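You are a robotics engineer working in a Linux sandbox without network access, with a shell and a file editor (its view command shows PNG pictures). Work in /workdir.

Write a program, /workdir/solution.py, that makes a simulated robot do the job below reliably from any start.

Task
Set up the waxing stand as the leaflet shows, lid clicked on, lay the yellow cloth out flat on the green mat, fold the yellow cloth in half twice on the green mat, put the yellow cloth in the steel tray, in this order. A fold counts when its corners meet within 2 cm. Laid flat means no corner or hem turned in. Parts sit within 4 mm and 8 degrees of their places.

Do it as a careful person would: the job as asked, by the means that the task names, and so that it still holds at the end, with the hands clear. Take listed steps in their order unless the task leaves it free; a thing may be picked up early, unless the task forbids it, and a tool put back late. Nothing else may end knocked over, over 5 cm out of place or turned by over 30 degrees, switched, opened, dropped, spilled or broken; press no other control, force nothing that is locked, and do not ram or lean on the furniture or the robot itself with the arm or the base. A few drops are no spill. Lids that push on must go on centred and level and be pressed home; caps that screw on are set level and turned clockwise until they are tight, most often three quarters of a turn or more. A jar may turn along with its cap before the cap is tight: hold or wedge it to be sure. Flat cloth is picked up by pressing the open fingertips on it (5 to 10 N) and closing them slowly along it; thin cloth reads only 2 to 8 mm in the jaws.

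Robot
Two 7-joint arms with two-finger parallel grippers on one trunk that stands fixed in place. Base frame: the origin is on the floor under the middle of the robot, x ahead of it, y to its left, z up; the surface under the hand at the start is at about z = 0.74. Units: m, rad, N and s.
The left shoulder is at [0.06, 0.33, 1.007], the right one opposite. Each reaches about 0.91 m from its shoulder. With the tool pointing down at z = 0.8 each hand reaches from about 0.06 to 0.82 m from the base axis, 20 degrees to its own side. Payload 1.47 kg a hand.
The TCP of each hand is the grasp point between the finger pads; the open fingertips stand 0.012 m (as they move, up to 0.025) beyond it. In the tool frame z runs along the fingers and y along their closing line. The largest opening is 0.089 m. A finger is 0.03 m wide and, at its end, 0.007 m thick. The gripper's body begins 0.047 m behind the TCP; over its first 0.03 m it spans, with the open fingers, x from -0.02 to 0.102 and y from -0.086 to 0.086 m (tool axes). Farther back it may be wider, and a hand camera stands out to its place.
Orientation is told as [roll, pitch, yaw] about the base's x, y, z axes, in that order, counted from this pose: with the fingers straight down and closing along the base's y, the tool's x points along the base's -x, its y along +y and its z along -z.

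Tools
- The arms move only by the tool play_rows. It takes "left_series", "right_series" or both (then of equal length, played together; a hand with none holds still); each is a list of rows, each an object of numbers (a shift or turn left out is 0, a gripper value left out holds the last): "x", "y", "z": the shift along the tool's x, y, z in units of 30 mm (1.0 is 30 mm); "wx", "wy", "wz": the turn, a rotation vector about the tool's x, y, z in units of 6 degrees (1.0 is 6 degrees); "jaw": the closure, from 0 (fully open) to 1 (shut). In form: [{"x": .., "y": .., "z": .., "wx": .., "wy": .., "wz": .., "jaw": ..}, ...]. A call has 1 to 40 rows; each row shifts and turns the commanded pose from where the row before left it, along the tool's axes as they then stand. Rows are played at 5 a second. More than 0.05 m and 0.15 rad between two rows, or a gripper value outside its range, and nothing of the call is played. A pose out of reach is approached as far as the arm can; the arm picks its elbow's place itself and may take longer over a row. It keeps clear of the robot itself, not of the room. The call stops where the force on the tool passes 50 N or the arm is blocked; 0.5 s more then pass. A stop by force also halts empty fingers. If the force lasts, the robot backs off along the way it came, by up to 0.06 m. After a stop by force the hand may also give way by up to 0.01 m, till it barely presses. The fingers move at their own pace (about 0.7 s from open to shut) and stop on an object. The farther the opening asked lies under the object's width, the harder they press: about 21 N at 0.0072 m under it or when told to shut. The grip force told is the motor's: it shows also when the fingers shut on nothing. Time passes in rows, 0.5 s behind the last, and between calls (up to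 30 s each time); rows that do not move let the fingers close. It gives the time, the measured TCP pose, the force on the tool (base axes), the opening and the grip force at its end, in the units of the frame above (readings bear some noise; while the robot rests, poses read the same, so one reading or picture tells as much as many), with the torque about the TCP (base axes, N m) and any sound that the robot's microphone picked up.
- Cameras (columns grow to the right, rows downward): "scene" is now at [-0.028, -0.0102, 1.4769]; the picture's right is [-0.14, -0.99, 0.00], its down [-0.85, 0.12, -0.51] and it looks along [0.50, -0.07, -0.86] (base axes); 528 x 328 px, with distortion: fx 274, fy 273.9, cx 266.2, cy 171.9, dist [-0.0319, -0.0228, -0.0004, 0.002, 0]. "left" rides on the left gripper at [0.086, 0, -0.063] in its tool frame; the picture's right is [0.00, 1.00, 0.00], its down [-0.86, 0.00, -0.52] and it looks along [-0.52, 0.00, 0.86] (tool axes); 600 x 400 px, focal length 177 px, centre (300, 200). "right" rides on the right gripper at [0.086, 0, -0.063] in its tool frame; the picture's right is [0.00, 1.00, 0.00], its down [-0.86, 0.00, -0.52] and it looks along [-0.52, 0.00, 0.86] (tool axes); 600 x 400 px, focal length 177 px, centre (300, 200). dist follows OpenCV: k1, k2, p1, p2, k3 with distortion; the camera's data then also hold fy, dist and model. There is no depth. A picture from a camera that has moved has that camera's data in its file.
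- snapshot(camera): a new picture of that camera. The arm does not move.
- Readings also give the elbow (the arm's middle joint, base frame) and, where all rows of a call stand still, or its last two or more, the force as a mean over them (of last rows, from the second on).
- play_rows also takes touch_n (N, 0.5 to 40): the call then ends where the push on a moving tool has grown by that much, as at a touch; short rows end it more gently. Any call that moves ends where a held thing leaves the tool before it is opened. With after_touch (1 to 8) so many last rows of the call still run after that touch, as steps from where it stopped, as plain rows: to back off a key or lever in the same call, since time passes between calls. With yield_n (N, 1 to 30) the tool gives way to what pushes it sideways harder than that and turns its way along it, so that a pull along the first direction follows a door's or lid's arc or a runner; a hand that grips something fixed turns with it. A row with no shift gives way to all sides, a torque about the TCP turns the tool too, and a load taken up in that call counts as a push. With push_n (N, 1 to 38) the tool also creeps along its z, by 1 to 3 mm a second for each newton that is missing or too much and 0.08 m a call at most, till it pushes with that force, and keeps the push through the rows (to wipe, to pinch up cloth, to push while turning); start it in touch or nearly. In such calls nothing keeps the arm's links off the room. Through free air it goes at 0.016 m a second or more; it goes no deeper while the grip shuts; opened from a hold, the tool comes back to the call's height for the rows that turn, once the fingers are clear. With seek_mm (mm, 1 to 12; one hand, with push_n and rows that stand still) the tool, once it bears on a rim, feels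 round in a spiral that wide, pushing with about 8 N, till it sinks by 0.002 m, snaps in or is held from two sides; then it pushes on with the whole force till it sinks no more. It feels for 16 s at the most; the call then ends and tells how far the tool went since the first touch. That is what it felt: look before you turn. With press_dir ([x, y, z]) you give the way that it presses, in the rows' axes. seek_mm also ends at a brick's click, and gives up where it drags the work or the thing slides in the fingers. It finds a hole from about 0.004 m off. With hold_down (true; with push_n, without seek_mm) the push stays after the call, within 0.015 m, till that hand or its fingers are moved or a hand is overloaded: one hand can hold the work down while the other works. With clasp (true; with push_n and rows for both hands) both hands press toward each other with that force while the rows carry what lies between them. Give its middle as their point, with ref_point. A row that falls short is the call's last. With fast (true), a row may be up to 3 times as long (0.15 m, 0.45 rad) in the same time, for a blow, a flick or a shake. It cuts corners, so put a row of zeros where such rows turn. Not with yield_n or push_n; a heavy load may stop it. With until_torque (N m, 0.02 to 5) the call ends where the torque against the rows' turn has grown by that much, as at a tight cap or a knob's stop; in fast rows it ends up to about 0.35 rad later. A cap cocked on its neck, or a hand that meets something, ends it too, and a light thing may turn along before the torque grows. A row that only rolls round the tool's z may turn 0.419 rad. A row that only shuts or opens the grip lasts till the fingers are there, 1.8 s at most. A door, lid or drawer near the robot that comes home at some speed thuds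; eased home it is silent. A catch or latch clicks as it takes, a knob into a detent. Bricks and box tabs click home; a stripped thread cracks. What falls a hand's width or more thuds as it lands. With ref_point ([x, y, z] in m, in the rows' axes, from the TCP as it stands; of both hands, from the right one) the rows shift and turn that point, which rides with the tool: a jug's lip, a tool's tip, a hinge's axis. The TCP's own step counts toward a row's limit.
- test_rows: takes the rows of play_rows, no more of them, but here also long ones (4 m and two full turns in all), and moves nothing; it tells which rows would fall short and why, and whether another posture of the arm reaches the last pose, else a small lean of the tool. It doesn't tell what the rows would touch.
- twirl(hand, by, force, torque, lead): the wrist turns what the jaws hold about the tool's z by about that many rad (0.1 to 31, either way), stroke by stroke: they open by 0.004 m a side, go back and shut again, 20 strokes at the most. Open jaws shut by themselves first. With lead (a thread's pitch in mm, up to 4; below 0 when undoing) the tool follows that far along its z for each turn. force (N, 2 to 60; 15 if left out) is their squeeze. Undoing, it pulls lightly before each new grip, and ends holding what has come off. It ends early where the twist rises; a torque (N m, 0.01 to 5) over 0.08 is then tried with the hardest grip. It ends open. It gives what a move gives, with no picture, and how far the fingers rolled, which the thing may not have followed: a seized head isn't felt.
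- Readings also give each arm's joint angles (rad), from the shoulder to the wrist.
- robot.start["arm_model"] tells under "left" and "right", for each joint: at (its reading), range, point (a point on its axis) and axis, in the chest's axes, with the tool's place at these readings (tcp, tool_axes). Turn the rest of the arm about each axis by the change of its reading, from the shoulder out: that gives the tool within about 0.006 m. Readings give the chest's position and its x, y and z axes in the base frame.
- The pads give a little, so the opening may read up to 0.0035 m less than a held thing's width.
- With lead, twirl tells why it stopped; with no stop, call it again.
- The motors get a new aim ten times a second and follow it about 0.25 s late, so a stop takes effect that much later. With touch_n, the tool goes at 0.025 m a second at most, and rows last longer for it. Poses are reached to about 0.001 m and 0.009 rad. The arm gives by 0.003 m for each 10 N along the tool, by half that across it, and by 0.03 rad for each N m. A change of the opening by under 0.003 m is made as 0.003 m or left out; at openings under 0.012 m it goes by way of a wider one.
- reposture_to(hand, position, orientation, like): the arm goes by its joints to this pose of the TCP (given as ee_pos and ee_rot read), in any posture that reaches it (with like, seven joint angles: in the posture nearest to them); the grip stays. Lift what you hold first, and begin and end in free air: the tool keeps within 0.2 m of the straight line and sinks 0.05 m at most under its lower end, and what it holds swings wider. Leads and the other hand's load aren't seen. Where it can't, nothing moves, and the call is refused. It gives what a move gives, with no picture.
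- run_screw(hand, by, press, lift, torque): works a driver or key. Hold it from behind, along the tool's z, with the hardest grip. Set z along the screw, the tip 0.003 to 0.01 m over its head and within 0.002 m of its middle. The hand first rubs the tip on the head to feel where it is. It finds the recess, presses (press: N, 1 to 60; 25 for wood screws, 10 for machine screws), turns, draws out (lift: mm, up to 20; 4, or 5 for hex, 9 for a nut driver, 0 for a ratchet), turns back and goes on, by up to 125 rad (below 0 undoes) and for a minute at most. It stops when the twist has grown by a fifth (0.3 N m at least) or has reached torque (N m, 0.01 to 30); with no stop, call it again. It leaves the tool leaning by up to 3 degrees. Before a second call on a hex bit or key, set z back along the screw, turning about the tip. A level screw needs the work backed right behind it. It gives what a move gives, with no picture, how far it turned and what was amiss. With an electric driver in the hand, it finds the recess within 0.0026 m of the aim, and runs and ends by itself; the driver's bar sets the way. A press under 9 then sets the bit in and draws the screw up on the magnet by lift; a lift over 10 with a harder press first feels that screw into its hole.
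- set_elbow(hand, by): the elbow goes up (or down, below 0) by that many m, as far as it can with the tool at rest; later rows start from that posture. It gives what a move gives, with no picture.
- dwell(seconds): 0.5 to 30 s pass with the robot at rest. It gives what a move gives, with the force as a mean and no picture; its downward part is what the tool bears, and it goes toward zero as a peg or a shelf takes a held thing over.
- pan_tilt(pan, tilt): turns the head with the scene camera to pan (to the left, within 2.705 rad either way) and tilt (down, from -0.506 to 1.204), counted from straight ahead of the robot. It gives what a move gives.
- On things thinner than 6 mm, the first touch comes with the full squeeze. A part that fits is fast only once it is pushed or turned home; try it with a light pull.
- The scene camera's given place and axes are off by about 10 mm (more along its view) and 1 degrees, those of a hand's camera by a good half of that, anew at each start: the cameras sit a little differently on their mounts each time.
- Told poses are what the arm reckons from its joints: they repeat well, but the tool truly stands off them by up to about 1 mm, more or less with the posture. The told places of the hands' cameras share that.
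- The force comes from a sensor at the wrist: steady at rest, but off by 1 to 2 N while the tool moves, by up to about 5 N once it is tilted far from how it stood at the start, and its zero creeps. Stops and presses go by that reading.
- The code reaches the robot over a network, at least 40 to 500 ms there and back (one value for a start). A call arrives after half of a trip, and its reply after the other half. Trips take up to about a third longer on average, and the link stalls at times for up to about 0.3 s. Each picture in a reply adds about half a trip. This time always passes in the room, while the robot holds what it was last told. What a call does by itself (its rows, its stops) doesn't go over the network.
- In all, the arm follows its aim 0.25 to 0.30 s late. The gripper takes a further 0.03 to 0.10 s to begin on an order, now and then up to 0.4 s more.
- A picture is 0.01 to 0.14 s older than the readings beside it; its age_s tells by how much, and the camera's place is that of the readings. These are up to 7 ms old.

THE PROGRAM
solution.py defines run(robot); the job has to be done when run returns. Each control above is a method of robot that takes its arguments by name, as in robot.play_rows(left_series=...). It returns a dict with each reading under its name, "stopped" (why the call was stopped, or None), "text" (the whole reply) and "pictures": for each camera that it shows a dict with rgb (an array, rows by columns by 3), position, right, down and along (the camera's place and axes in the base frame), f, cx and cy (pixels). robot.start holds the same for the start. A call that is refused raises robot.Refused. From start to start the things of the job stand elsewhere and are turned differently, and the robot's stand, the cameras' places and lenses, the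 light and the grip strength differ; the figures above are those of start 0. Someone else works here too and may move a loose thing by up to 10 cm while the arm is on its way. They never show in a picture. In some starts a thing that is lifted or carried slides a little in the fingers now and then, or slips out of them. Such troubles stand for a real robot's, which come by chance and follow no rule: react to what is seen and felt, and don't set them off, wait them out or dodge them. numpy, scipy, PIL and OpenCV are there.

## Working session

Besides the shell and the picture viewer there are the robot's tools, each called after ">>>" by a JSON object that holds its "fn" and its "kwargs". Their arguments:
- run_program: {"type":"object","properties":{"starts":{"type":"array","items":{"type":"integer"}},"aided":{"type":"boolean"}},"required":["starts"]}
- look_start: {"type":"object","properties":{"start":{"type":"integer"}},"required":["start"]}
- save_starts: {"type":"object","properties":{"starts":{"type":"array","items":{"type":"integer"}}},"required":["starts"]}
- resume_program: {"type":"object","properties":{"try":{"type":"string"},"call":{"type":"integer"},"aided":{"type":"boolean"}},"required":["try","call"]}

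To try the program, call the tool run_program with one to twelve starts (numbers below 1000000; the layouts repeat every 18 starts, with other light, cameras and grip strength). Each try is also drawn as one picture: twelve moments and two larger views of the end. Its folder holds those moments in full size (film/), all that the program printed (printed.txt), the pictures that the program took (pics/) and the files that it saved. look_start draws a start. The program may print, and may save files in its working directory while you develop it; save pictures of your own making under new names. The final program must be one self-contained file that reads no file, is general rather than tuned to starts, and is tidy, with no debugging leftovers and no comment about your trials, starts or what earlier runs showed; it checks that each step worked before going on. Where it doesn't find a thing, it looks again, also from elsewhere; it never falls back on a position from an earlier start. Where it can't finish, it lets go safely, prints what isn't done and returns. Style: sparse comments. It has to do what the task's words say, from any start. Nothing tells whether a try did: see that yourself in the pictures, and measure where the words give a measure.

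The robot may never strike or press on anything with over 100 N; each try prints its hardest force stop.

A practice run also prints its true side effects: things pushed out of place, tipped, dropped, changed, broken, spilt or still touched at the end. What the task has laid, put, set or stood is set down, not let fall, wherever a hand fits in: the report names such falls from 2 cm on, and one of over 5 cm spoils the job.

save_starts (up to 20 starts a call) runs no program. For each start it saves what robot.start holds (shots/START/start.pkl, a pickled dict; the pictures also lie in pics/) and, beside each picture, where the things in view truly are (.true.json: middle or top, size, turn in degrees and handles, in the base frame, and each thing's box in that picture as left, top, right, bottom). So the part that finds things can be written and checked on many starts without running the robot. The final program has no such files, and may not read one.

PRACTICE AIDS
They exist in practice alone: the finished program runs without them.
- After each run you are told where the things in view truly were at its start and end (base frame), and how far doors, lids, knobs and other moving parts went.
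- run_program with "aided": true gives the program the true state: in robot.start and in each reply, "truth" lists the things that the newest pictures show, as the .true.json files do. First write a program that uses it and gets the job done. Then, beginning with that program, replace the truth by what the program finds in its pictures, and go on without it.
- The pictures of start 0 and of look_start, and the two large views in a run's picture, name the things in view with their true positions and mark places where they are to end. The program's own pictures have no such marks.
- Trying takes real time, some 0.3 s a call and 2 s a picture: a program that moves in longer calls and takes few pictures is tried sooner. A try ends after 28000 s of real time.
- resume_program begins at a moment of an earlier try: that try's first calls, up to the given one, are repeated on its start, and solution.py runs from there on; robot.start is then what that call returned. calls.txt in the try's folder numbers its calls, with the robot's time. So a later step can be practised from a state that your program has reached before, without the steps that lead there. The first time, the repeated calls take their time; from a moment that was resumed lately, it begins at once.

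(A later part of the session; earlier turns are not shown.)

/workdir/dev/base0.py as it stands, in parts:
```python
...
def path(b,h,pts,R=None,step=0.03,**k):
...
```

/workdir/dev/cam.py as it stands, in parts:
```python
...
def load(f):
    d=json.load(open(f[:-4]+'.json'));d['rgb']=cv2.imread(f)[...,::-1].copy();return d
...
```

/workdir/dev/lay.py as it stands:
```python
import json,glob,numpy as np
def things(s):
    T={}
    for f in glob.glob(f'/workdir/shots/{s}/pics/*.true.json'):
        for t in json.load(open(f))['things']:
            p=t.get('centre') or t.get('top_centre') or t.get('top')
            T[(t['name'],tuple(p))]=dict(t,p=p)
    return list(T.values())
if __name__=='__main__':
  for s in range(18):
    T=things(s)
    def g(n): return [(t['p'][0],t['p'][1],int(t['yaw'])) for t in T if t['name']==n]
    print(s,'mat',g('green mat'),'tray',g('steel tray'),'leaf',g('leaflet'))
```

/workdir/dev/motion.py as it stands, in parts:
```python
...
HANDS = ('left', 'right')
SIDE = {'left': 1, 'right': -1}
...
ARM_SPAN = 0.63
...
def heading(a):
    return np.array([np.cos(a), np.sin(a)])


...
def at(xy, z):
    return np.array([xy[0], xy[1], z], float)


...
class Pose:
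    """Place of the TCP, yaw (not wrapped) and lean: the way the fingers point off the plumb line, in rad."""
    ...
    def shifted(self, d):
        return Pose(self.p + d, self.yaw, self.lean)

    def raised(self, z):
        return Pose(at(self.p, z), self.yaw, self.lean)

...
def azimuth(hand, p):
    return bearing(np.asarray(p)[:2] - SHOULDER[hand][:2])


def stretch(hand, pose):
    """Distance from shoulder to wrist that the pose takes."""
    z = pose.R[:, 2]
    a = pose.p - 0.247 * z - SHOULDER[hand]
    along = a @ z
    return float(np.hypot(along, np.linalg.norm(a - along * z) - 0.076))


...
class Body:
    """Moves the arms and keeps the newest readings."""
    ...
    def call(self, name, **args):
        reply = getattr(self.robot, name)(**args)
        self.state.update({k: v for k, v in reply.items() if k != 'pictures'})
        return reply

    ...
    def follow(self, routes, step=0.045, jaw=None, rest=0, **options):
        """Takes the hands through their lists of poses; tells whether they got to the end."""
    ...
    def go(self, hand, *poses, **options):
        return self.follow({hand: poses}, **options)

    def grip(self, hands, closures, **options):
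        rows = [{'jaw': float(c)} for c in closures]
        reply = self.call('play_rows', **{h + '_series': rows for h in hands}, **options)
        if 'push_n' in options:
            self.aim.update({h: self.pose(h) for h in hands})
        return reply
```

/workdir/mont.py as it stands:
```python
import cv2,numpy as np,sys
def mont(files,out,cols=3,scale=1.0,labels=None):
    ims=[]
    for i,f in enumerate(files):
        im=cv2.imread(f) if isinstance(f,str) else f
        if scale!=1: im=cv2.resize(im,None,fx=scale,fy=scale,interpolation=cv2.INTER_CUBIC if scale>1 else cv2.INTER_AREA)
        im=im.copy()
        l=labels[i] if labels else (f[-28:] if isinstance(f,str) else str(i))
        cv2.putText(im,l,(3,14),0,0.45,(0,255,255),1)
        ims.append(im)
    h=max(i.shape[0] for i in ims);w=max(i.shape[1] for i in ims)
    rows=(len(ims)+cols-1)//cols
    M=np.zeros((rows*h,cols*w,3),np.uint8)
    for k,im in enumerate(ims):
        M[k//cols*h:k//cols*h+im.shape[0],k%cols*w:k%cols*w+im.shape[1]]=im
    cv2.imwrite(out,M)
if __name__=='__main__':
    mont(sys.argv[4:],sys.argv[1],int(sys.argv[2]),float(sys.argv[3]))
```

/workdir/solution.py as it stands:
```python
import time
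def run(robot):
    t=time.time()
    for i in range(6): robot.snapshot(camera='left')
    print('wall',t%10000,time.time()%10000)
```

View /workdir/v/b.png

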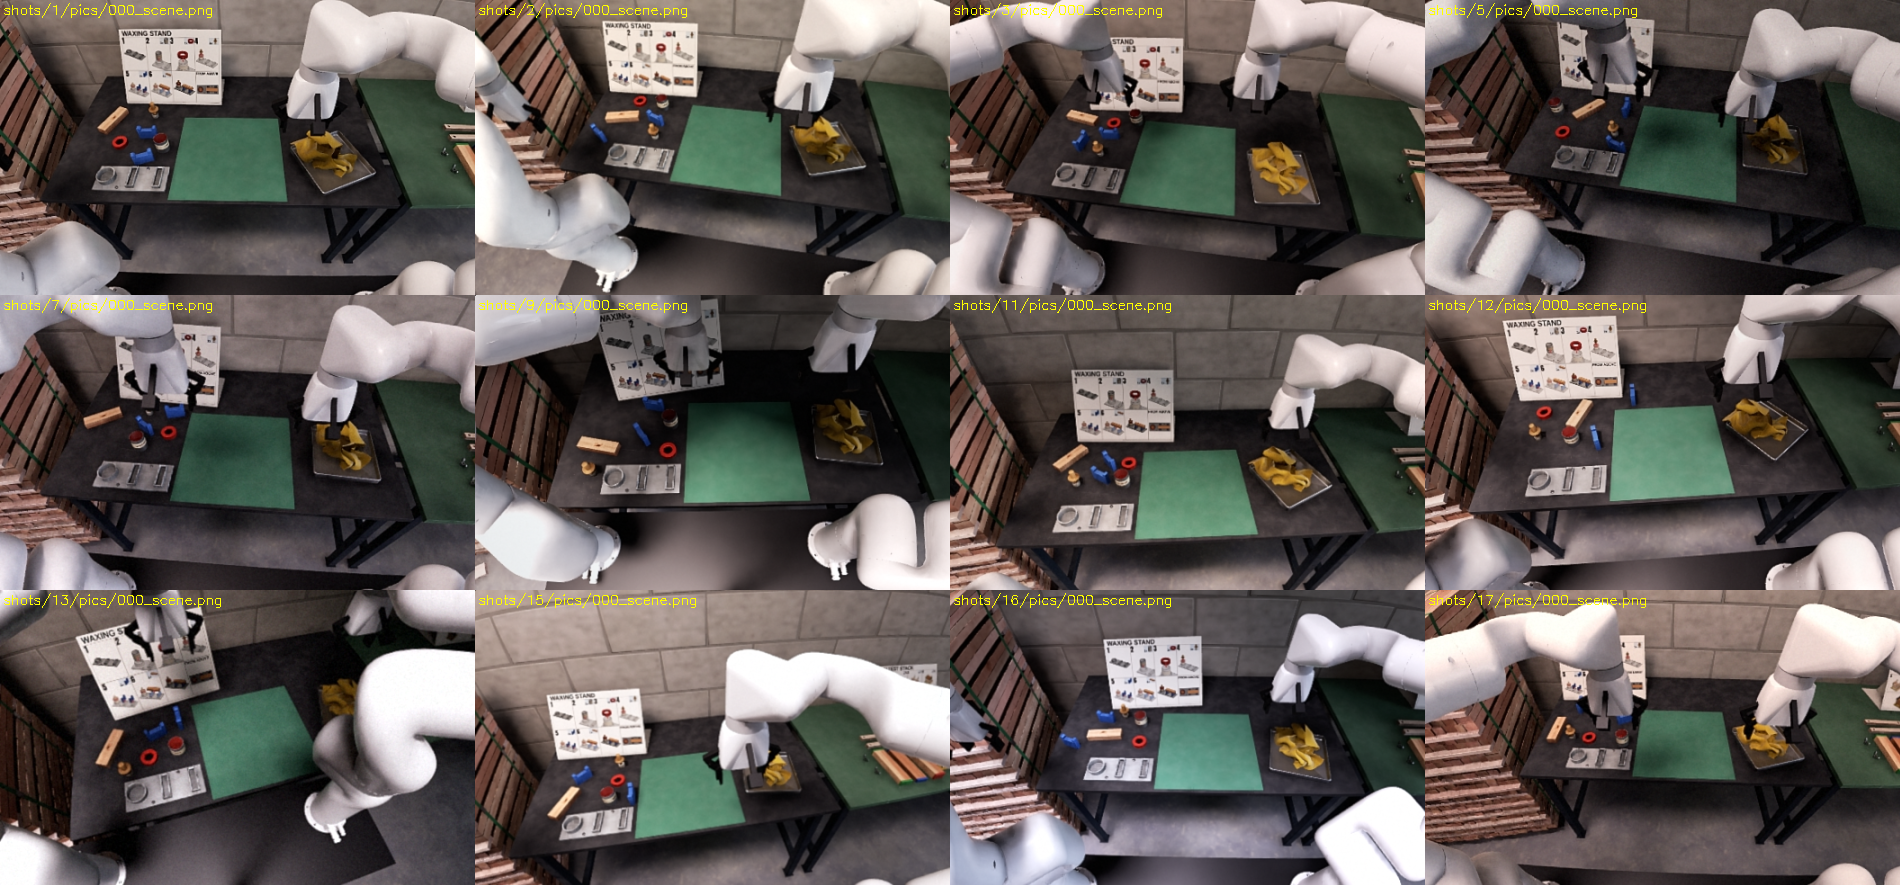

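```bash
cd /workdir; cat dev/motion.py > /tmp/m.py; cat >> /tmp/m.py <<'EOF'
import pickle,sys
sys.path.insert(0,'dev')
from lay import things
class R: pass
for s in range(18):
    r=R();r.start=pickle.load(open(f'shots/{s}/start.pkl','rb'));b=Body(r)
    m=[t['p'] for t in things(s) if t['name']=='green mat'][0]
    print(s,m[:2],*['%s %s yaw %d lean %.2f elb %s'%(h[0],b.aim[h].p.round(2),np.degrees(b.aim[h].yaw),np.linalg.norm(b.aim[h].lean),np.round(r.start[h+'_elbow'],2)) for h in HANDS],np.round(r.start['head pan, tilt'],2),np.round(r.start['chest position'],3))
    print('    ',[(t['name'].split()[-1],round(t['p'][0]-m[0],2),round(t['p'][1]-m[1],2)) for t in things(s) if t['name'] in('wax pot','felt dauber','billet rest','sample billet','pot lid','leaflet')])
EOF
python3 /tmp/m.py
```

```text
0 [0.435, -0.055] l [0.43 0.18 1.01] yaw 0 lean 0.00 elb [0.04 0.36 1.3 ] r [ 0.43 -0.27  1.08] yaw 0 lean 0.00 elb [ 0.1  -0.51  1.24] [-0.14  1.04] [0.    0.    1.007]
     [('pot', 0.1, 0.44), ('dauber', -0.05, 0.44), ('rest', -0.01, 0.3), ('rest', 0.16, 0.34), ('billet', 0.12, 0.52), ('lid', 0.08, 0.29), ('leaflet', 0.35, 0.21)]
1 [0.585, 0.045] l [0.33 0.62 1.01] yaw 359 lean 0.00 elb [0.04 0.32 1.3 ] r [ 0.44 -0.15  1.04] yaw 0 lean 0.00 elb [ 0.07 -0.38  1.3 ] [-0.    0.91] [ 0.    -0.     1.007]
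     [('pot', 0.03, 0.25), ('dauber', 0.2, 0.32), ('rest', 0.09, 0.32), ('rest', -0.04, 0.31), ('billet', 0.17, 0.49), ('lid', 0.05, 0.42)]
2 [0.535, 0.045] l [0.33 0.63 0.99] yaw 359 lean 0.00 elb [0.04 0.32 1.3 ] r [ 0.38 -0.11  1.08] yaw 0 lean 0.00 elb [ 0.04 -0.37  1.3 ] [0.16 0.94] [ 0.    -0.     1.007]
     [('pot', 0.17, 0.32), ('dauber', -0.01, 0.31), ('rest', 0.07, 0.33), ('rest', -0.04, 0.53), ('billet', 0.07, 0.48), ('lid', 0.18, 0.43)]
3 [0.485, 0.095] l [0.49 0.3  1.02] yaw 0 lean 0.00 elb [0.09 0.45 1.28] r [ 0.49 -0.09  1.04] yaw 0 lean 0.00 elb [ 0.12 -0.3   1.3 ] [0.12 0.95] [ 0.    -0.     1.007]
     [('pot', 0.18, 0.23), ('dauber', -0.0, 0.33), ('rest', 0.03, 0.42), ('rest', 0.08, 0.32), ('billet', 0.17, 0.47), ('lid', 0.16, 0.32), ('leaflet', 0.35, 0.26)]
4 [0.435, -0.055] l [0.44 0.13 1.02] yaw 0 lean 0.00 elb [0.07 0.34 1.3 ] r [ 0.58 -0.32  1.  ] yaw 0 lean 0.00 elb [ 0.2  -0.49  1.22] [-0.08  1.03] [ 0.    -0.     1.007]
     [('pot', 0.12, 0.29), ('dauber', -0.03, 0.52), ('rest', 0.18, 0.49), ('rest', -0.01, 0.38), ('billet', 0.13, 0.39), ('lid', -0.0, 0.3), ('leaflet', 0.37, 0.25)]
5 [0.535, 0.045] l [0.42 0.2  1.09] yaw 0 lean 0.00 elb [0.11 0.49 1.25] r [ 0.45 -0.11  1.  ] yaw 0 lean 0.00 elb [ 0.08 -0.31  1.3 ] [0.18 0.95] [0.    0.    1.007]
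     [('pot', 0.11, 0.55), ('dauber', 0.02, 0.27), ('rest', -0.05, 0.25), ('rest', 0.15, 0.26), ('billet', 0.13, 0.42), ('lid', -0.01, 0.48)]
6 [0.435, -0.055] l [0.44 0.14 1.03] yaw 0 lean 0.00 elb [0.07 0.34 1.3 ] r [ 0.4  -0.23  1.05] yaw 0 lean 0.00 elb [ 0.06 -0.48  1.26] [0.01 1.  ] [-0.    -0.     1.007]
     [('pot', 0.08, 0.3), ('dauber', -0.03, 0.54), ('rest', 0.1, 0.23), ('rest', 0.19, 0.27), ('billet', 0.08, 0.44), ('lid', -0.02, 0.36), ('leaflet', 0.36, 0.31)]
7 [0.535, 0.045] l [0.42 0.19 1.08] yaw 0 lean 0.00 elb [0.07 0.42 1.29] r [ 0.43 -0.16  1.02] yaw 0 lean 0.00 elb [ 0.07 -0.39  1.3 ] [0.06 0.93] [-0.     0.     1.007]
     [('pot', 0.01, 0.35), ('dauber', 0.18, 0.36), ('rest', 0.18, 0.25), ('rest', 0.09, 0.35), ('billet', 0.14, 0.54), ('lid', 0.08, 0.26)]
8 [0.485, -0.005] l [0.41 0.21 1.03] yaw 0 lean 0.00 elb [0.02 0.38 1.3 ] r [ 0.43 -0.17  1.03] yaw 0 lean 0.00 elb [ 0.09 -0.42  1.29] [0.06 0.96] [0.    0.    1.007]
     [('pot', -0.01, 0.24), ('dauber', -0.1, 0.57), ('rest', 0.13, 0.27), ('rest', -0.01, 0.41), ('billet', 0.08, 0.51), ('lid', 0.02, 0.33)]
9 [0.385, -0.105] l [0.46 0.05 0.99] yaw 0 lean 0.00 elb [0.11 0.3  1.3 ] r [ 0.38 -0.26  1.06] yaw 0 lean 0.00 elb [ 0.04 -0.51  1.25] [-0.02  1.06] [-0.    -0.     1.007]
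     [('pot', 0.1, 0.25), ('dauber', -0.09, 0.5), ('rest', 0.04, 0.35), ('rest', 0.17, 0.32), ('billet', 0.01, 0.5), ('lid', -0.01, 0.26), ('leaflet', 0.34, 0.28)]
10 [0.535, -0.005] l [0.36 0.6  1.09] yaw 359 lean 0.00 elb [0.05 0.3  1.3 ] r [ 0.43 -0.17  1.02] yaw 0 lean 0.00 elb [ 0.09 -0.42  1.29] [0.11 0.96] [0.    0.    1.007]
     [('pot', 0.15, 0.42), ('dauber', -0.02, 0.54), ('rest', -0.01, 0.31), ('rest', 0.12, 0.32), ('billet', 0.12, 0.26), ('lid', 0.05, 0.41)]
11 [0.585, -0.055] l [0.38 0.58 1.03] yaw 360 lean 0.00 elb [0.05 0.3  1.3 ] r [ 0.55 -0.31  1.01] yaw 0 lean 0.00 elb [ 0.16 -0.47  1.25] [-0.04  0.76] [0.    0.    1.007]
     [('pot', 0.03, 0.26), ('dauber', 0.03, 0.43), ('rest', 0.05, 0.34), ('rest', 0.13, 0.32), ('billet', 0.16, 0.49), ('lid', 0.13, 0.25)]
12 [0.535, -0.055] l [0.38 0.57 1.15] yaw 360 lean 0.00 elb [0.05 0.31 1.3 ] r [ 0.42 -0.2   1.09] yaw 0 lean 0.00 elb [ 0.08 -0.45  1.28] [-0.07  0.93] [-0.     0.     1.007]
     [('pot', 0.05, 0.34), ('dauber', 0.07, 0.47), ('rest', 0.04, 0.25), ('rest', 0.25, 0.12), ('billet', 0.17, 0.33), ('lid', 0.19, 0.47)]
13 [0.385, -0.205] l [0.46 0.   1.09] yaw 0 lean 0.00 elb [0.14 0.27 1.29] r [ 0.42 -0.49  1.05] yaw -360 lean 0.00 elb [ 0.06 -0.25  1.29] [-0.28  1.04] [0.    0.    1.007]
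     [('pot', 0.01, 0.27), ('dauber', -0.03, 0.44), ('rest', 0.09, 0.33), ('rest', 0.13, 0.25), ('billet', 0.08, 0.5), ('lid', 0.01, 0.37), ('leaflet', 0.32, 0.29)]
14 [0.585, -0.055] l [0.38 0.57 1.02] yaw 360 lean 0.00 elb [0.04 0.31 1.3 ] r [ 0.44 -0.29  0.99] yaw 0 lean 0.00 elb [ 0.06 -0.47  1.27] [0.02 0.8 ] [ 0.    -0.     1.007]
     [('pot', 0.14, 0.24), ('dauber', 0.03, 0.35), ('rest', 0.04, 0.26), ('rest', 0.1, 0.37), ('billet', 0.09, 0.52), ('lid', 0.18, 0.35)]
15 [0.635, -0.005] l [0.35 0.61 1.07] yaw 360 lean 0.00 elb [0.05 0.3  1.3 ] r [ 0.36 -0.14  1.09] yaw 0 lean 0.00 elb [ 0.03 -0.41  1.29] [-0.16  0.7 ] [-0.     0.     1.007]
     [('pot', -0.02, 0.3), ('dauber', 0.17, 0.28), ('rest', 0.12, 0.44), ('rest', -0.02, 0.22), ('billet', -0.01, 0.48), ('lid', 0.08, 0.29)]
16 [0.585, -0.055] l [0.37 0.59 1.01] yaw 360 lean 0.00 elb [0.04 0.32 1.3 ] r [ 0.55 -0.28  0.99] yaw 0 lean 0.00 elb [ 0.15 -0.43  1.27] [0.01 0.9 ] [-0.    -0.     1.007]
     [('pot', 0.13, 0.28), ('dauber', 0.17, 0.36), ('rest', 0.0, 0.56), ('rest', 0.14, 0.44), ('billet', 0.05, 0.43), ('lid', 0.02, 0.28)]
17 [0.685, -0.055] l [0.44 0.14 1.06] yaw 0 lean 0.00 elb [0.06 0.35 1.3 ] r [ 0.4  -0.23  1.08] yaw 0 lean 0.00 elb [ 0.06 -0.48  1.26] [0.03 0.85] [-0.     0.     1.007]
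     [('pot', -0.02, 0.26), ('dauber', -0.0, 0.48), ('rest', 0.11, 0.27), ('rest', 0.19, 0.49), ('billet', 0.04, 0.56), ('lid', -0.01, 0.4)]
```

```bash
cd /workdir; cat dev/motion.py > solution.py; cat >> solution.py <<'EOF'
def viewpoint(hand, target, height, yaw, lean=(0, 0)):
    pose = Pose([0, 0, 0], yaw, lean)
    ray = pose.R @ np.array([-0.216, 0, 0.976])
    pose.p = at(target, 0.74) + ray * height / ray[2] - pose.R @ np.array([0.086, 0, -0.063])
    while stretch(hand, pose) > ARM_SPAN - 0.02:
        pose = pose.shifted(at(-0.01 * heading(azimuth(hand, pose.p)), 0))
    return pose
def run(robot):
    b=Body(robot);log=open('log.txt','w')
    m=np.array([t['top'] for t in robot.start['truth'] if t['name']=='green mat'][0][:2])
    def snap(c): return b.call('snapshot',camera=c)
    def visit(h,P):
        P.yaw=azimuth(h,P.p)+SIDE[h]*((SIDE[h]*(P.yaw-azimuth(h,P.p))+0.0)%(2*np.pi))
        ok=b.go(h,P,rest=2);print(h,ok,P.p.round(3),round(np.degrees(P.yaw)),b.state['stopped'],file=log);snap(h)
    park={'left':Pose([0.33,0.5,1.03],2.4),'right':Pose([0.33,-0.55,1.03],-2.4)}
    b.follow({h:[park[h]] for h in HANDS},jaw=1);snap('scene')
    for h in ('right','left'):
        s=SIDE[h]
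        for yaw,ht,lean in ((180,0.3,0),(180,0.19,0),(90,0.24,0),(90,0.26,0.4),(10,0.3,0)):
            visit(h,viewpoint(h,m,ht,s*np.radians(yaw),[0,-s*lean]))
        if h=='right':
            tr=[t['centre'] for t in robot.start['truth'] if t['name']=='steel tray']
            tr=tr[0][:2] if tr else m+[0,-0.37]
            for yaw,ht in ((-45,0.25),(-135,0.25)): visit(h,viewpoint(h,tr,ht,np.radians(yaw)))
            b.go(h,park[h])
    h='left'
    for d,yaw,ht in (([0.04,0.36],25,0.32),([0.04,0.38],100,0.32),([-0.11,0.34],25,0.2),([-0.11,0.34],90,0.22),([-0.11,0.27],25,0.17),([-0.11,0.42],25,0.17),([-0.11,0.34],180,0.2)):
        visit(h,viewpoint(h,m+d,ht,np.radians(yaw)))
    for t in list(b.state['truth']):
        pass
    parts=[t for t in robot.start['truth'] if t['name'] in('wax pot','felt dauber','billet rest','sample billet','pot lid')]
    b.go(h,b.aim[h].raised(0.96));b.grip([h],[0])
    for t in parts:
        P=viewpoint(h,np.array(t['centre'][:2])-[0.03,0.02],0.2,np.radians(40));P.p[0]=min(P.p[0],m[0]+0.18)
        visit(h,P)
EOF
```

```text
(no output)
```

>>> {"fn": "run_program", "kwargs": {"starts": [0,5,9,12,13,17], "aided": true}}

```text
start 0: the program ran to its end; ended at 84 s after 55 calls; force stops 0; side effects: none; picture: runs/029_start0/film.png
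truly, at the start (base frame, m): wax pot middle [0.537, 0.386, 0.769], turned -16.0 degrees; felt dauber middle [0.383, 0.382, 0.777], turned -5.0 degrees; billet rest middle [0.43, 0.245, 0.767], turned 23.0 degrees; billet rest middle [0.6, 0.287, 0.767], turned -104.0 degrees; sample billet middle [0.55, 0.465, 0.752], turned 175.0 degrees; pot lid middle [0.51, 0.237, 0.748], turned -161.0 degrees; yellow cloth middle [0.429, -0.445, 0.763], its own corners [[0.423, -0.402, 0.745], [0.339, -0.497, 0.774], [0.42, -0.467, 0.774], [0.565, -0.412, 0.741]], 28% lying open; green mat top [0.435, -0.055, 0.743], turned -90.0 degrees; wax tray top [0.403, -0.431, 0.744], turned -117.0 degrees; steel tray middle [0.403, -0.431, 0.752], turned -117.0 degrees; leaflet middle [0.789, 0.153, 0.873], turned -90.0 degrees
truly, at the end (base frame, m): wax pot middle [0.537, 0.386, 0.769], turned -16.0 degrees; felt dauber middle [0.383, 0.382, 0.777], turned -5.0 degrees; billet rest middle [0.43, 0.245, 0.767], turned 23.0 degrees; billet rest middle [0.6, 0.287, 0.767], turned -104.0 degrees; sample billet middle [0.55, 0.465, 0.752], turned 175.0 degrees; pot lid middle [0.51, 0.237, 0.748], turned -161.0 degrees; yellow cloth middle [0.429, -0.445, 0.763], its own corners [[0.423, -0.402, 0.745], [0.339, -0.497, 0.774], [0.42, -0.467, 0.774], [0.565, -0.412, 0.741]], 28% lying open; green mat top [0.435, -0.055, 0.743], turned -90.0 degrees; wax tray top [0.403, -0.431, 0.744], turned -117.0 degrees; leaflet middle [0.789, 0.153, 0.873], turned -90.0 degrees; steel tray middle [0.403, -0.431, 0.752], turned -117.0 degrees

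start 5: the program ran to its end; ended at 95 s after 55 calls; force stops 0; side effects: none; picture: runs/029_start5/film.png
truly, at the start (base frame, m): wax pot middle [0.645, 0.593, 0.769], turned 171.0 degrees; felt dauber middle [0.558, 0.319, 0.777], turned 96.0 degrees; billet rest middle [0.49, 0.291, 0.767], turned -19.0 degrees; billet rest middle [0.683, 0.303, 0.767], turned 90.0 degrees; sample billet middle [0.665, 0.46, 0.752], turned 140.0 degrees; pot lid middle [0.53, 0.524, 0.748], turned 108.0 degrees; yellow cloth middle [0.611, -0.279, 0.763], its own corners [[0.587, -0.243, 0.745], [0.553, -0.365, 0.774], [0.613, -0.302, 0.774], [0.719, -0.189, 0.741]], 28% lying open; green mat top [0.535, 0.045, 0.743], turned -90.0 degrees; wax tray top [0.581, -0.278, 0.744], turned -90.0 degrees; steel tray middle [0.581, -0.278, 0.752], turned -90.0 degrees
truly, at the end (base frame, m): wax pot middle [0.645, 0.593, 0.769], turned 171.0 degrees; felt dauber middle [0.558, 0.319, 0.777], turned 96.0 degrees; billet rest middle [0.49, 0.291, 0.767], turned -19.0 degrees; billet rest middle [0.683, 0.303, 0.767], turned 90.0 degrees; sample billet middle [0.665, 0.46, 0.752], turned 140.0 degrees; pot lid middle [0.53, 0.524, 0.748], turned 108.0 degrees; yellow cloth middle [0.611, -0.279, 0.763], its own corners [[0.587, -0.243, 0.745], [0.553, -0.365, 0.774], [0.613, -0.302, 0.774], [0.719, -0.189, 0.741]], 28% lying open; green mat top [0.535, 0.045, 0.743], turned -90.0 degrees; wax tray top [0.581, -0.278, 0.744], turned -90.0 degrees; leaflet middle [0.892, 0.435, 0.873], turned -91.0 degrees; green-ended billet middle [0.485, -0.85, 0.752], turned -1.0 degrees

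start 9: the program ran to its end; ended at 79 s after 55 calls; force stops 0; side effects: pressed on far pack with the arm or base; picture: runs/029_start9/film.png
truly, at the start (base frame, m): wax pot middle [0.485, 0.148, 0.769], turned -152.0 degrees; felt dauber middle [0.293, 0.392, 0.777], turned 164.0 degrees; billet rest middle [0.426, 0.244, 0.767], turned 126.0 degrees; billet rest middle [0.558, 0.216, 0.767], turned 167.0 degrees; sample billet middle [0.392, 0.393, 0.752], turned 78.0 degrees; pot lid middle [0.371, 0.15, 0.748], turned 165.0 degrees; yellow cloth middle [0.448, -0.466, 0.763], its own corners [[0.429, -0.427, 0.745], [0.38, -0.544, 0.774], [0.447, -0.49, 0.774], [0.566, -0.39, 0.741]], 28% lying open; green mat top [0.385, -0.105, 0.743], turned -90.0 degrees; leaflet middle [0.729, 0.172, 0.873], turned -80.0 degrees; steel tray middle [0.418, -0.461, 0.752], turned -98.0 degrees
truly, at the end (base frame, m): wax pot middle [0.485, 0.148, 0.769], turned -152.0 degrees; felt dauber middle [0.293, 0.392, 0.777], turned 164.0 degrees; billet rest middle [0.426, 0.244, 0.767], turned 126.0 degrees; billet rest middle [0.558, 0.216, 0.767], turned 167.0 degrees; sample billet middle [0.392, 0.393, 0.752], turned 78.0 degrees; pot lid middle [0.371, 0.15, 0.748], turned 165.0 degrees; yellow cloth middle [0.448, -0.466, 0.763], its own corners [[0.429, -0.427, 0.745], [0.38, -0.544, 0.774], [0.447, -0.49, 0.774], [0.566, -0.39, 0.741]], 28% lying open; green mat top [0.385, -0.105, 0.743], turned -90.0 degrees; wax tray top [0.418, -0.461, 0.744], turned -98.0 degrees; steel tray middle [0.418, -0.461, 0.752], turned -98.0 degrees; leaflet middle [0.729, 0.172, 0.873], turned -80.0 degrees

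start 12: the program ran to its end; ended at 84 s after 55 calls; force stops 0; side effects: none; picture: runs/029_start12/film.png
truly, at the start (base frame, m): wax pot middle [0.582, 0.282, 0.769], turned 9.0 degrees; felt dauber middle [0.607, 0.411, 0.777], turned -156.0 degrees; billet rest middle [0.574, 0.196, 0.767], turned 105.0 degrees; billet rest middle [0.786, 0.067, 0.767], turned 92.0 degrees; sample billet middle [0.707, 0.271, 0.752], turned -21.0 degrees; pot lid middle [0.728, 0.413, 0.748], turned -49.0 degrees; yellow cloth middle [0.616, -0.408, 0.763], its own corners [[0.575, -0.395, 0.745], [0.622, -0.512, 0.774], [0.632, -0.426, 0.775], [0.647, -0.272, 0.741]], 28% lying open; green mat top [0.535, -0.055, 0.743], turned -90.0 degrees; wax tray top [0.592, -0.426, 0.744], turned -53.0 degrees; steel tray middle [0.592, -0.426, 0.752], turned -53.0 degrees
truly, at the end (base frame, m): wax pot middle [0.582, 0.282, 0.769], turned 9.0 degrees; felt dauber middle [0.607, 0.411, 0.777], turned -156.0 degrees; billet rest middle [0.574, 0.196, 0.767], turned 105.0 degrees; billet rest middle [0.786, 0.067, 0.767], turned 92.0 degrees; sample billet middle [0.707, 0.271, 0.752], turned -21.0 degrees; pot lid middle [0.728, 0.413, 0.748], turned -49.0 degrees; yellow cloth middle [0.616, -0.408, 0.763], its own corners [[0.575, -0.395, 0.745], [0.622, -0.512, 0.774], [0.632, -0.426, 0.775], [0.647, -0.272, 0.741]], 28% lying open; green mat top [0.535, -0.055, 0.743], turned -90.0 degrees; wax tray top [0.592, -0.426, 0.744], turned -53.0 degrees; leaflet middle [0.902, 0.32, 0.873], turned -91.0 degrees; steel tray middle [0.592, -0.426, 0.752], turned -53.0 degrees

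start 13: the program ran to its end; ended at 66 s after 55 calls; force stops 0; side effects: none; picture: runs/029_start13/film.png
truly, at the start (base frame, m): wax pot middle [0.39, 0.065, 0.769], turned 144.0 degrees; felt dauber middle [0.352, 0.239, 0.777], turned 171.0 degrees; billet rest middle [0.474, 0.129, 0.767], turned 16.0 degrees; billet rest middle [0.513, 0.044, 0.767], turned 92.0 degrees; sample billet middle [0.462, 0.292, 0.752], turned -26.0 degrees; pot lid middle [0.39, 0.167, 0.748], turned 93.0 degrees; yellow cloth middle [0.413, -0.595, 0.763], its own corners [[0.402, -0.554, 0.745], [0.33, -0.658, 0.774], [0.407, -0.618, 0.774], [0.544, -0.546, 0.741]], 28% lying open; green mat top [0.385, -0.205, 0.743], turned -90.0 degrees; wax tray top [0.385, -0.585, 0.744], turned -110.0 degrees; steel tray middle [0.385, -0.585, 0.752], turned -110.0 degrees; leaflet middle [0.706, 0.082, 0.873], turned -84.0 degrees
truly, at the end (base frame, m): wax pot middle [0.39, 0.065, 0.769], turned 144.0 degrees; felt dauber middle [0.352, 0.239, 0.777], turned 171.0 degrees; billet rest middle [0.474, 0.129, 0.767], turned 16.0 degrees; billet rest middle [0.513, 0.044, 0.767], turned 92.0 degrees; sample billet middle [0.462, 0.292, 0.752], turned -26.0 degrees; pot lid middle [0.39, 0.167, 0.748], turned 93.0 degrees; yellow cloth middle [0.413, -0.595, 0.763], its own corners [[0.402, -0.554, 0.745], [0.33, -0.658, 0.774], [0.407, -0.618, 0.774], [0.544, -0.546, 0.741]], 28% lying open; green mat top [0.385, -0.205, 0.743], turned -90.0 degrees; wax tray top [0.385, -0.585, 0.744], turned -110.0 degrees; leaflet middle [0.706, 0.082, 0.873], turned -84.0 degrees; steel tray middle [0.385, -0.585, 0.752], turned -110.0 degrees

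start 17: the program ran to its end; ended at 89 s after 55 calls; force stops 0; side effects: none; picture: runs/029_start17/film.png
truly, at the start (base frame, m): wax pot middle [0.663, 0.2, 0.769], turned -87.0 degrees; felt dauber middle [0.683, 0.424, 0.777], turned 177.0 degrees; billet rest middle [0.796, 0.21, 0.767], turned 28.0 degrees; billet rest middle [0.88, 0.437, 0.767], turned -88.0 degrees; sample billet middle [0.722, 0.504, 0.752], turned 179.0 degrees; pot lid middle [0.678, 0.349, 0.748], turned 13.0 degrees; yellow cloth middle [0.692, -0.397, 0.763], its own corners [[0.659, -0.37, 0.745], [0.662, -0.496, 0.774], [0.7, -0.42, 0.775], [0.769, -0.28, 0.741]], 28% lying open; green mat top [0.685, -0.055, 0.743], turned -90.0 degrees; wax tray top [0.663, -0.405, 0.744], turned -74.0 degrees
truly, at the end (base frame, m): wax pot middle [0.663, 0.2, 0.769], turned -87.0 degrees; felt dauber middle [0.683, 0.424, 0.777], turned 177.0 degrees; billet rest middle [0.796, 0.21, 0.767], turned 28.0 degrees; billet rest middle [0.88, 0.437, 0.767], turned -88.0 degrees; sample billet middle [0.722, 0.504, 0.752], turned 179.0 degrees; pot lid middle [0.678, 0.349, 0.748], turned 13.0 degrees; yellow cloth middle [0.692, -0.397, 0.763], its own corners [[0.659, -0.37, 0.745], [0.662, -0.496, 0.774], [0.7, -0.42, 0.775], [0.769, -0.28, 0.741]], 28% lying open; green mat top [0.685, -0.055, 0.743], turned -90.0 degrees; leaflet middle [1.052, 0.344, 0.873], turned -87.0 degrees
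```

```bash
cd /workdir; ls runs/029_start9 runs/029_start9/pics | head -30; cat runs/029_start9/log.txt; grep -c False runs/029_start*/log.txt; cat runs/029_start9/calls.txt | head -8
```

```text
runs/029_start9:
calls.txt
film
film.png
log.txt
pics
printed.txt
solution.py

runs/029_start9/pics:
000_left.json
000_left.png
000_right.json
000_right.png
000_scene.json
000_scene.png
002_scene.json
002_scene.png
004_right.json
004_right.png
006_right.json
006_right.png
009_right.json
009_right.png
011_right.json
011_right.png
014_right.json
014_right.png
016_right.json
016_right.png
right True [ 0.365 -0.105  0.977] -180 None
right True [ 0.341 -0.105  0.867] -180 None
right True [ 0.385 -0.138  0.917] -90 None
right True [ 0.385 -0.208  0.908] -90 None
right True [ 0.404 -0.108  0.977] -10 None
right True [ 0.44  -0.483  0.927] -45 None
right True [ 0.396 -0.483  0.927] -135 None
left True [ 0.365 -0.105  0.977] 180 None
left True [ 0.341 -0.105  0.867] 180 None
left True [ 0.385 -0.072  0.917] 90 None
left True [ 0.385 -0.002  0.908] 90 None
left True [ 0.404 -0.102  0.977] 10 None
left False [0.439 0.261 0.997] 25 stopped in row 10 (left hand): the arm was blocked; the commanded pose is now the measured one
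left False [0.422 0.29  0.997] 100 stopped in row 6 (left hand): the arm was blocked; the commanded pose is now the measured one
left False [0.313 0.253 0.877] 25 stopped in row 2 (left hand): the arm was blocked (forearm on something outside); the commanded pose is now the measured one
left True [0.275 0.272 0.897] 90 None
left False [0.319 0.185 0.847] 25 stopped in row 9 (left hand): the arm was blocked (forearm on something outside); the commanded pose is now the measured one
left True [0.319 0.335 0.847] 25 None
left True [0.233 0.235 0.877] 180 None
left True [0.487 0.155 0.877] 40 None
left False [0.295 0.399 0.877] 40 stopped in row 5 (left hand): the arm was blocked; the commanded pose is now the measured one
left True [0.428 0.251 0.877] 40 None
left False [0.56  0.223 0.877] 40 stopped in row 2 (left hand): the arm was blocked (forearm on something outside); the commanded pose is now the measured one
left False [0.394 0.4   0.877] 40 stopped in row 2 (left hand): the arm was blocked; the commanded pose is now the measured one
left True [0.373 0.157 0.877] 40 None
runs/029_start0/log.txt:0
runs/029_start12/log.txt:0
runs/029_start13/log.txt:12
runs/029_start17/log.txt:0
runs/029_start5/log.txt:0
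runs/029_start9/log.txt:7
1 4.2 s play_rows
2 4.3 s snapshot
3 7.3 s play_rows
4 7.4 s snapshot
5 9.1 s play_rows
6 9.1 s snapshot
7 12.6 s play_rows
8 12.7 s snapshot
```

View /workdir/runs/029_start9/film.png

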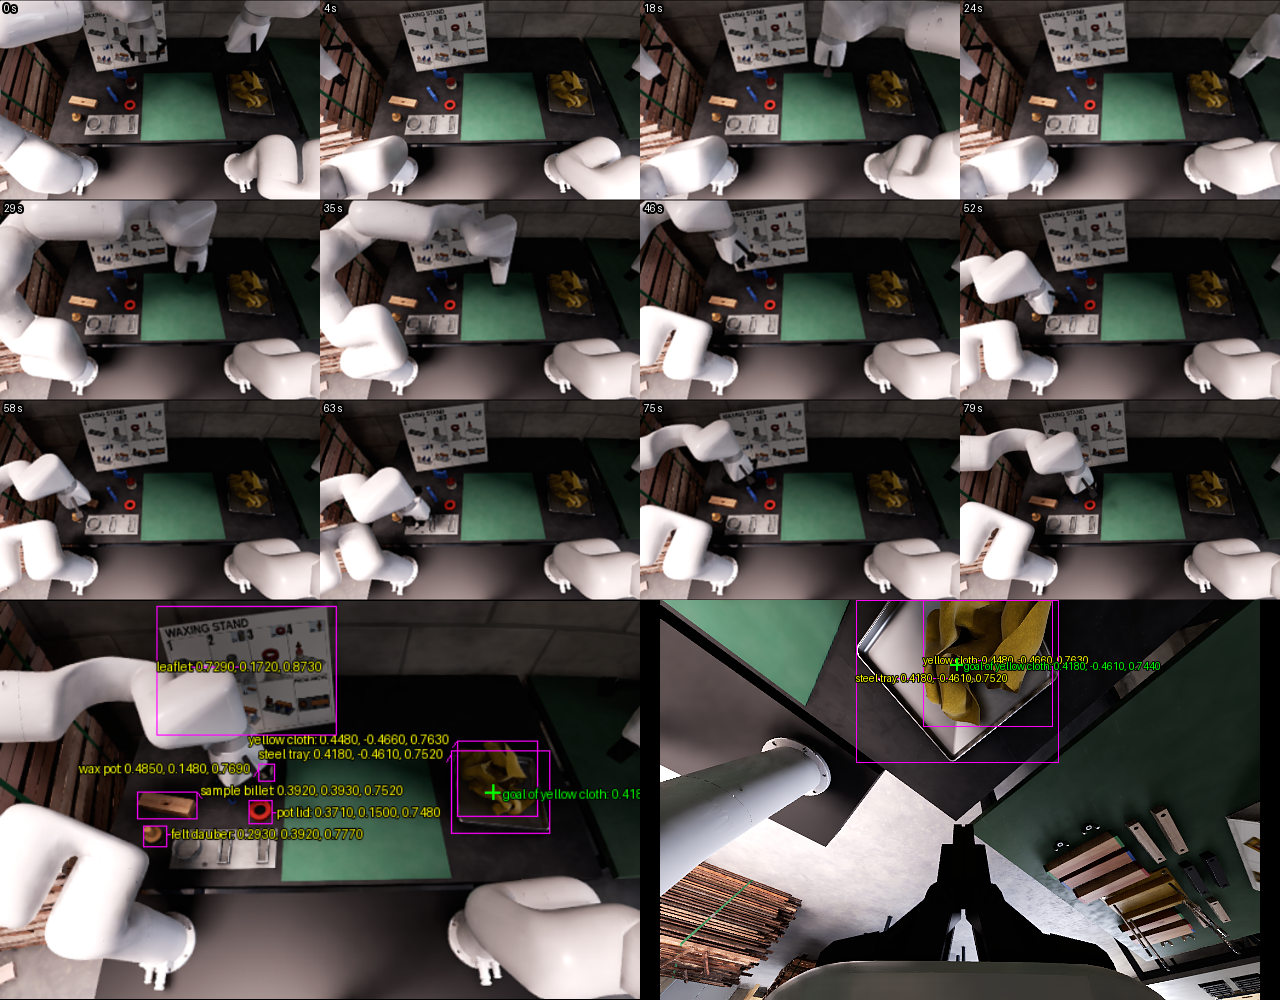

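```bash
cd /workdir; cat runs/029_start13/log.txt | cut -c1-130; python3 -c "
import pickle
s=pickle.load(open('shots/0/start.pkl','rb'))
import pprint;pprint.pprint(s['arm_model']['left'],width=200)"; cat runs/029_start9/pics/014_right.json | head -c 600
```

```text
right True [ 0.365 -0.205  0.977] -180 None
right True [ 0.341 -0.205  0.867] -180 None
right True [ 0.385 -0.238  0.917] -90 None
right True [ 0.385 -0.308  0.908] -90 None
right True [ 0.404 -0.208  0.977] -10 None
right True [ 0.407 -0.607  0.927] -45 None
right True [ 0.363 -0.607  0.927] -135 None
left True [ 0.365 -0.205  0.977] 180 None
left True [ 0.341 -0.205  0.867] 180 None
left True [ 0.385 -0.172  0.917] 90 None
left True [ 0.385 -0.102  0.908] 90 None
left True [ 0.404 -0.202  0.977] 10 None
left False [0.439 0.161 0.997] 25 stopped in row 9 (left hand): the arm was blocked (forearm on something outside); the commanded 
left False [0.422 0.19  0.997] 100 stopped in row 3 (left hand): the arm was blocked (forearm on something outside); the commanded
left False [0.313 0.153 0.877] 25 stopped in row 2 (left hand): the arm was blocked (forearm on something outside); the commanded 
left False [0.275 0.172 0.897] 90 stopped in row 2 (left hand): the arm was blocked; the commanded pose is now the measured one
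left False [0.319 0.085 0.847] 25 stopped in row 2 (left hand): the arm was blocked; the commanded pose is now the measured one
left False [0.319 0.235 0.847] 25 stopped in row 2 (left hand): the arm was blocked (forearm on something outside); the commanded 
left False [0.233 0.135 0.877] 180 stopped in row 2 (left hand): the arm was blocked; the commanded pose is now the measured one
left False [0.392 0.072 0.877] 40 stopped in row 4 (left hand): the arm was blocked (forearm on something outside); the commanded 
left False [0.354 0.246 0.877] 40 stopped in row 2 (left hand): the arm was blocked (forearm on something outside); the commanded 
left False [0.476 0.136 0.877] 40 stopped in row 2 (left hand): the arm was blocked (forearm on something outside); the commanded 
left True [0.515 0.051 0.877] 40 None
left False [0.464 0.299 0.877] 40 stopped in row 3 (left hand): the arm was blocked (forearm on something outside); the commanded 
left False [0.392 0.174 0.877] 40 stopped in row 2 (left hand): the arm was blocked (forearm on something outside); the commanded 
{'at': [0.67963, -0.27122, -0.25395, 2.18568, -0.07278, 1.21999, -2.68327],
 'axis': [[0.0, 0.0, -1.0], [0.6285, 0.7778, 0.0], [0.2084, -0.1684, -0.9634], [0.4201, 0.905, -0.0673], [-0.8417, 0.4163, 0.344], [0.4436, 0.8962, 0.0009], [-0.0001, -0.001, 1.0]],
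 'point': [[0.06, 0.33, 0.0], [0.06, 0.33, 0.0], [-0.0011, 0.3793, 0.2823], [0.0453, 0.3588, 0.2959], [0.3599, 0.2094, 0.2507], [0.3599, 0.2094, 0.2507], [0.428, 0.1758, 0.1536]],
 'range': [[-3.05433, 3.05433], [-2.02458, 2.05949], [-3.05433, 3.05433], [-0.05236, 3.15905], [-3.05433, 3.05433], [-1.65806, 3.10669], [-3.05433, 3.05433]],
 'slides': [False, False, False, False, False, False, False],
 'tcp': [0.428, 0.176, 0.0038],
 'tool_axes': [[-1.0, 0.0012, -0.0001], [0.0012, 1.0, 0.001], [0.0001, 0.001, -1.0]]}
{"position": [0.3196, -0.0936, 1.0402], "right": [0.1697, 0.9855, -0.0034], "down": [0.8437, -0.1436, 0.5173], "along": [0.5093, -0.0907, -0.8558], "f": 176.8, "cx": 300.0, "cy": 200.0, "age_s": 0.104}
```

```bash
cd /workdir; python3 mont.py v/a.png 3 1 runs/029_start9/pics/000_left.png $(ls runs/029_start9/pics/*_left.png | sed -n '4p;5p;8p') $(ls runs/029_start0/pics/*_left.png | sed -n '4p;8p')
```

```text
(no output)
```

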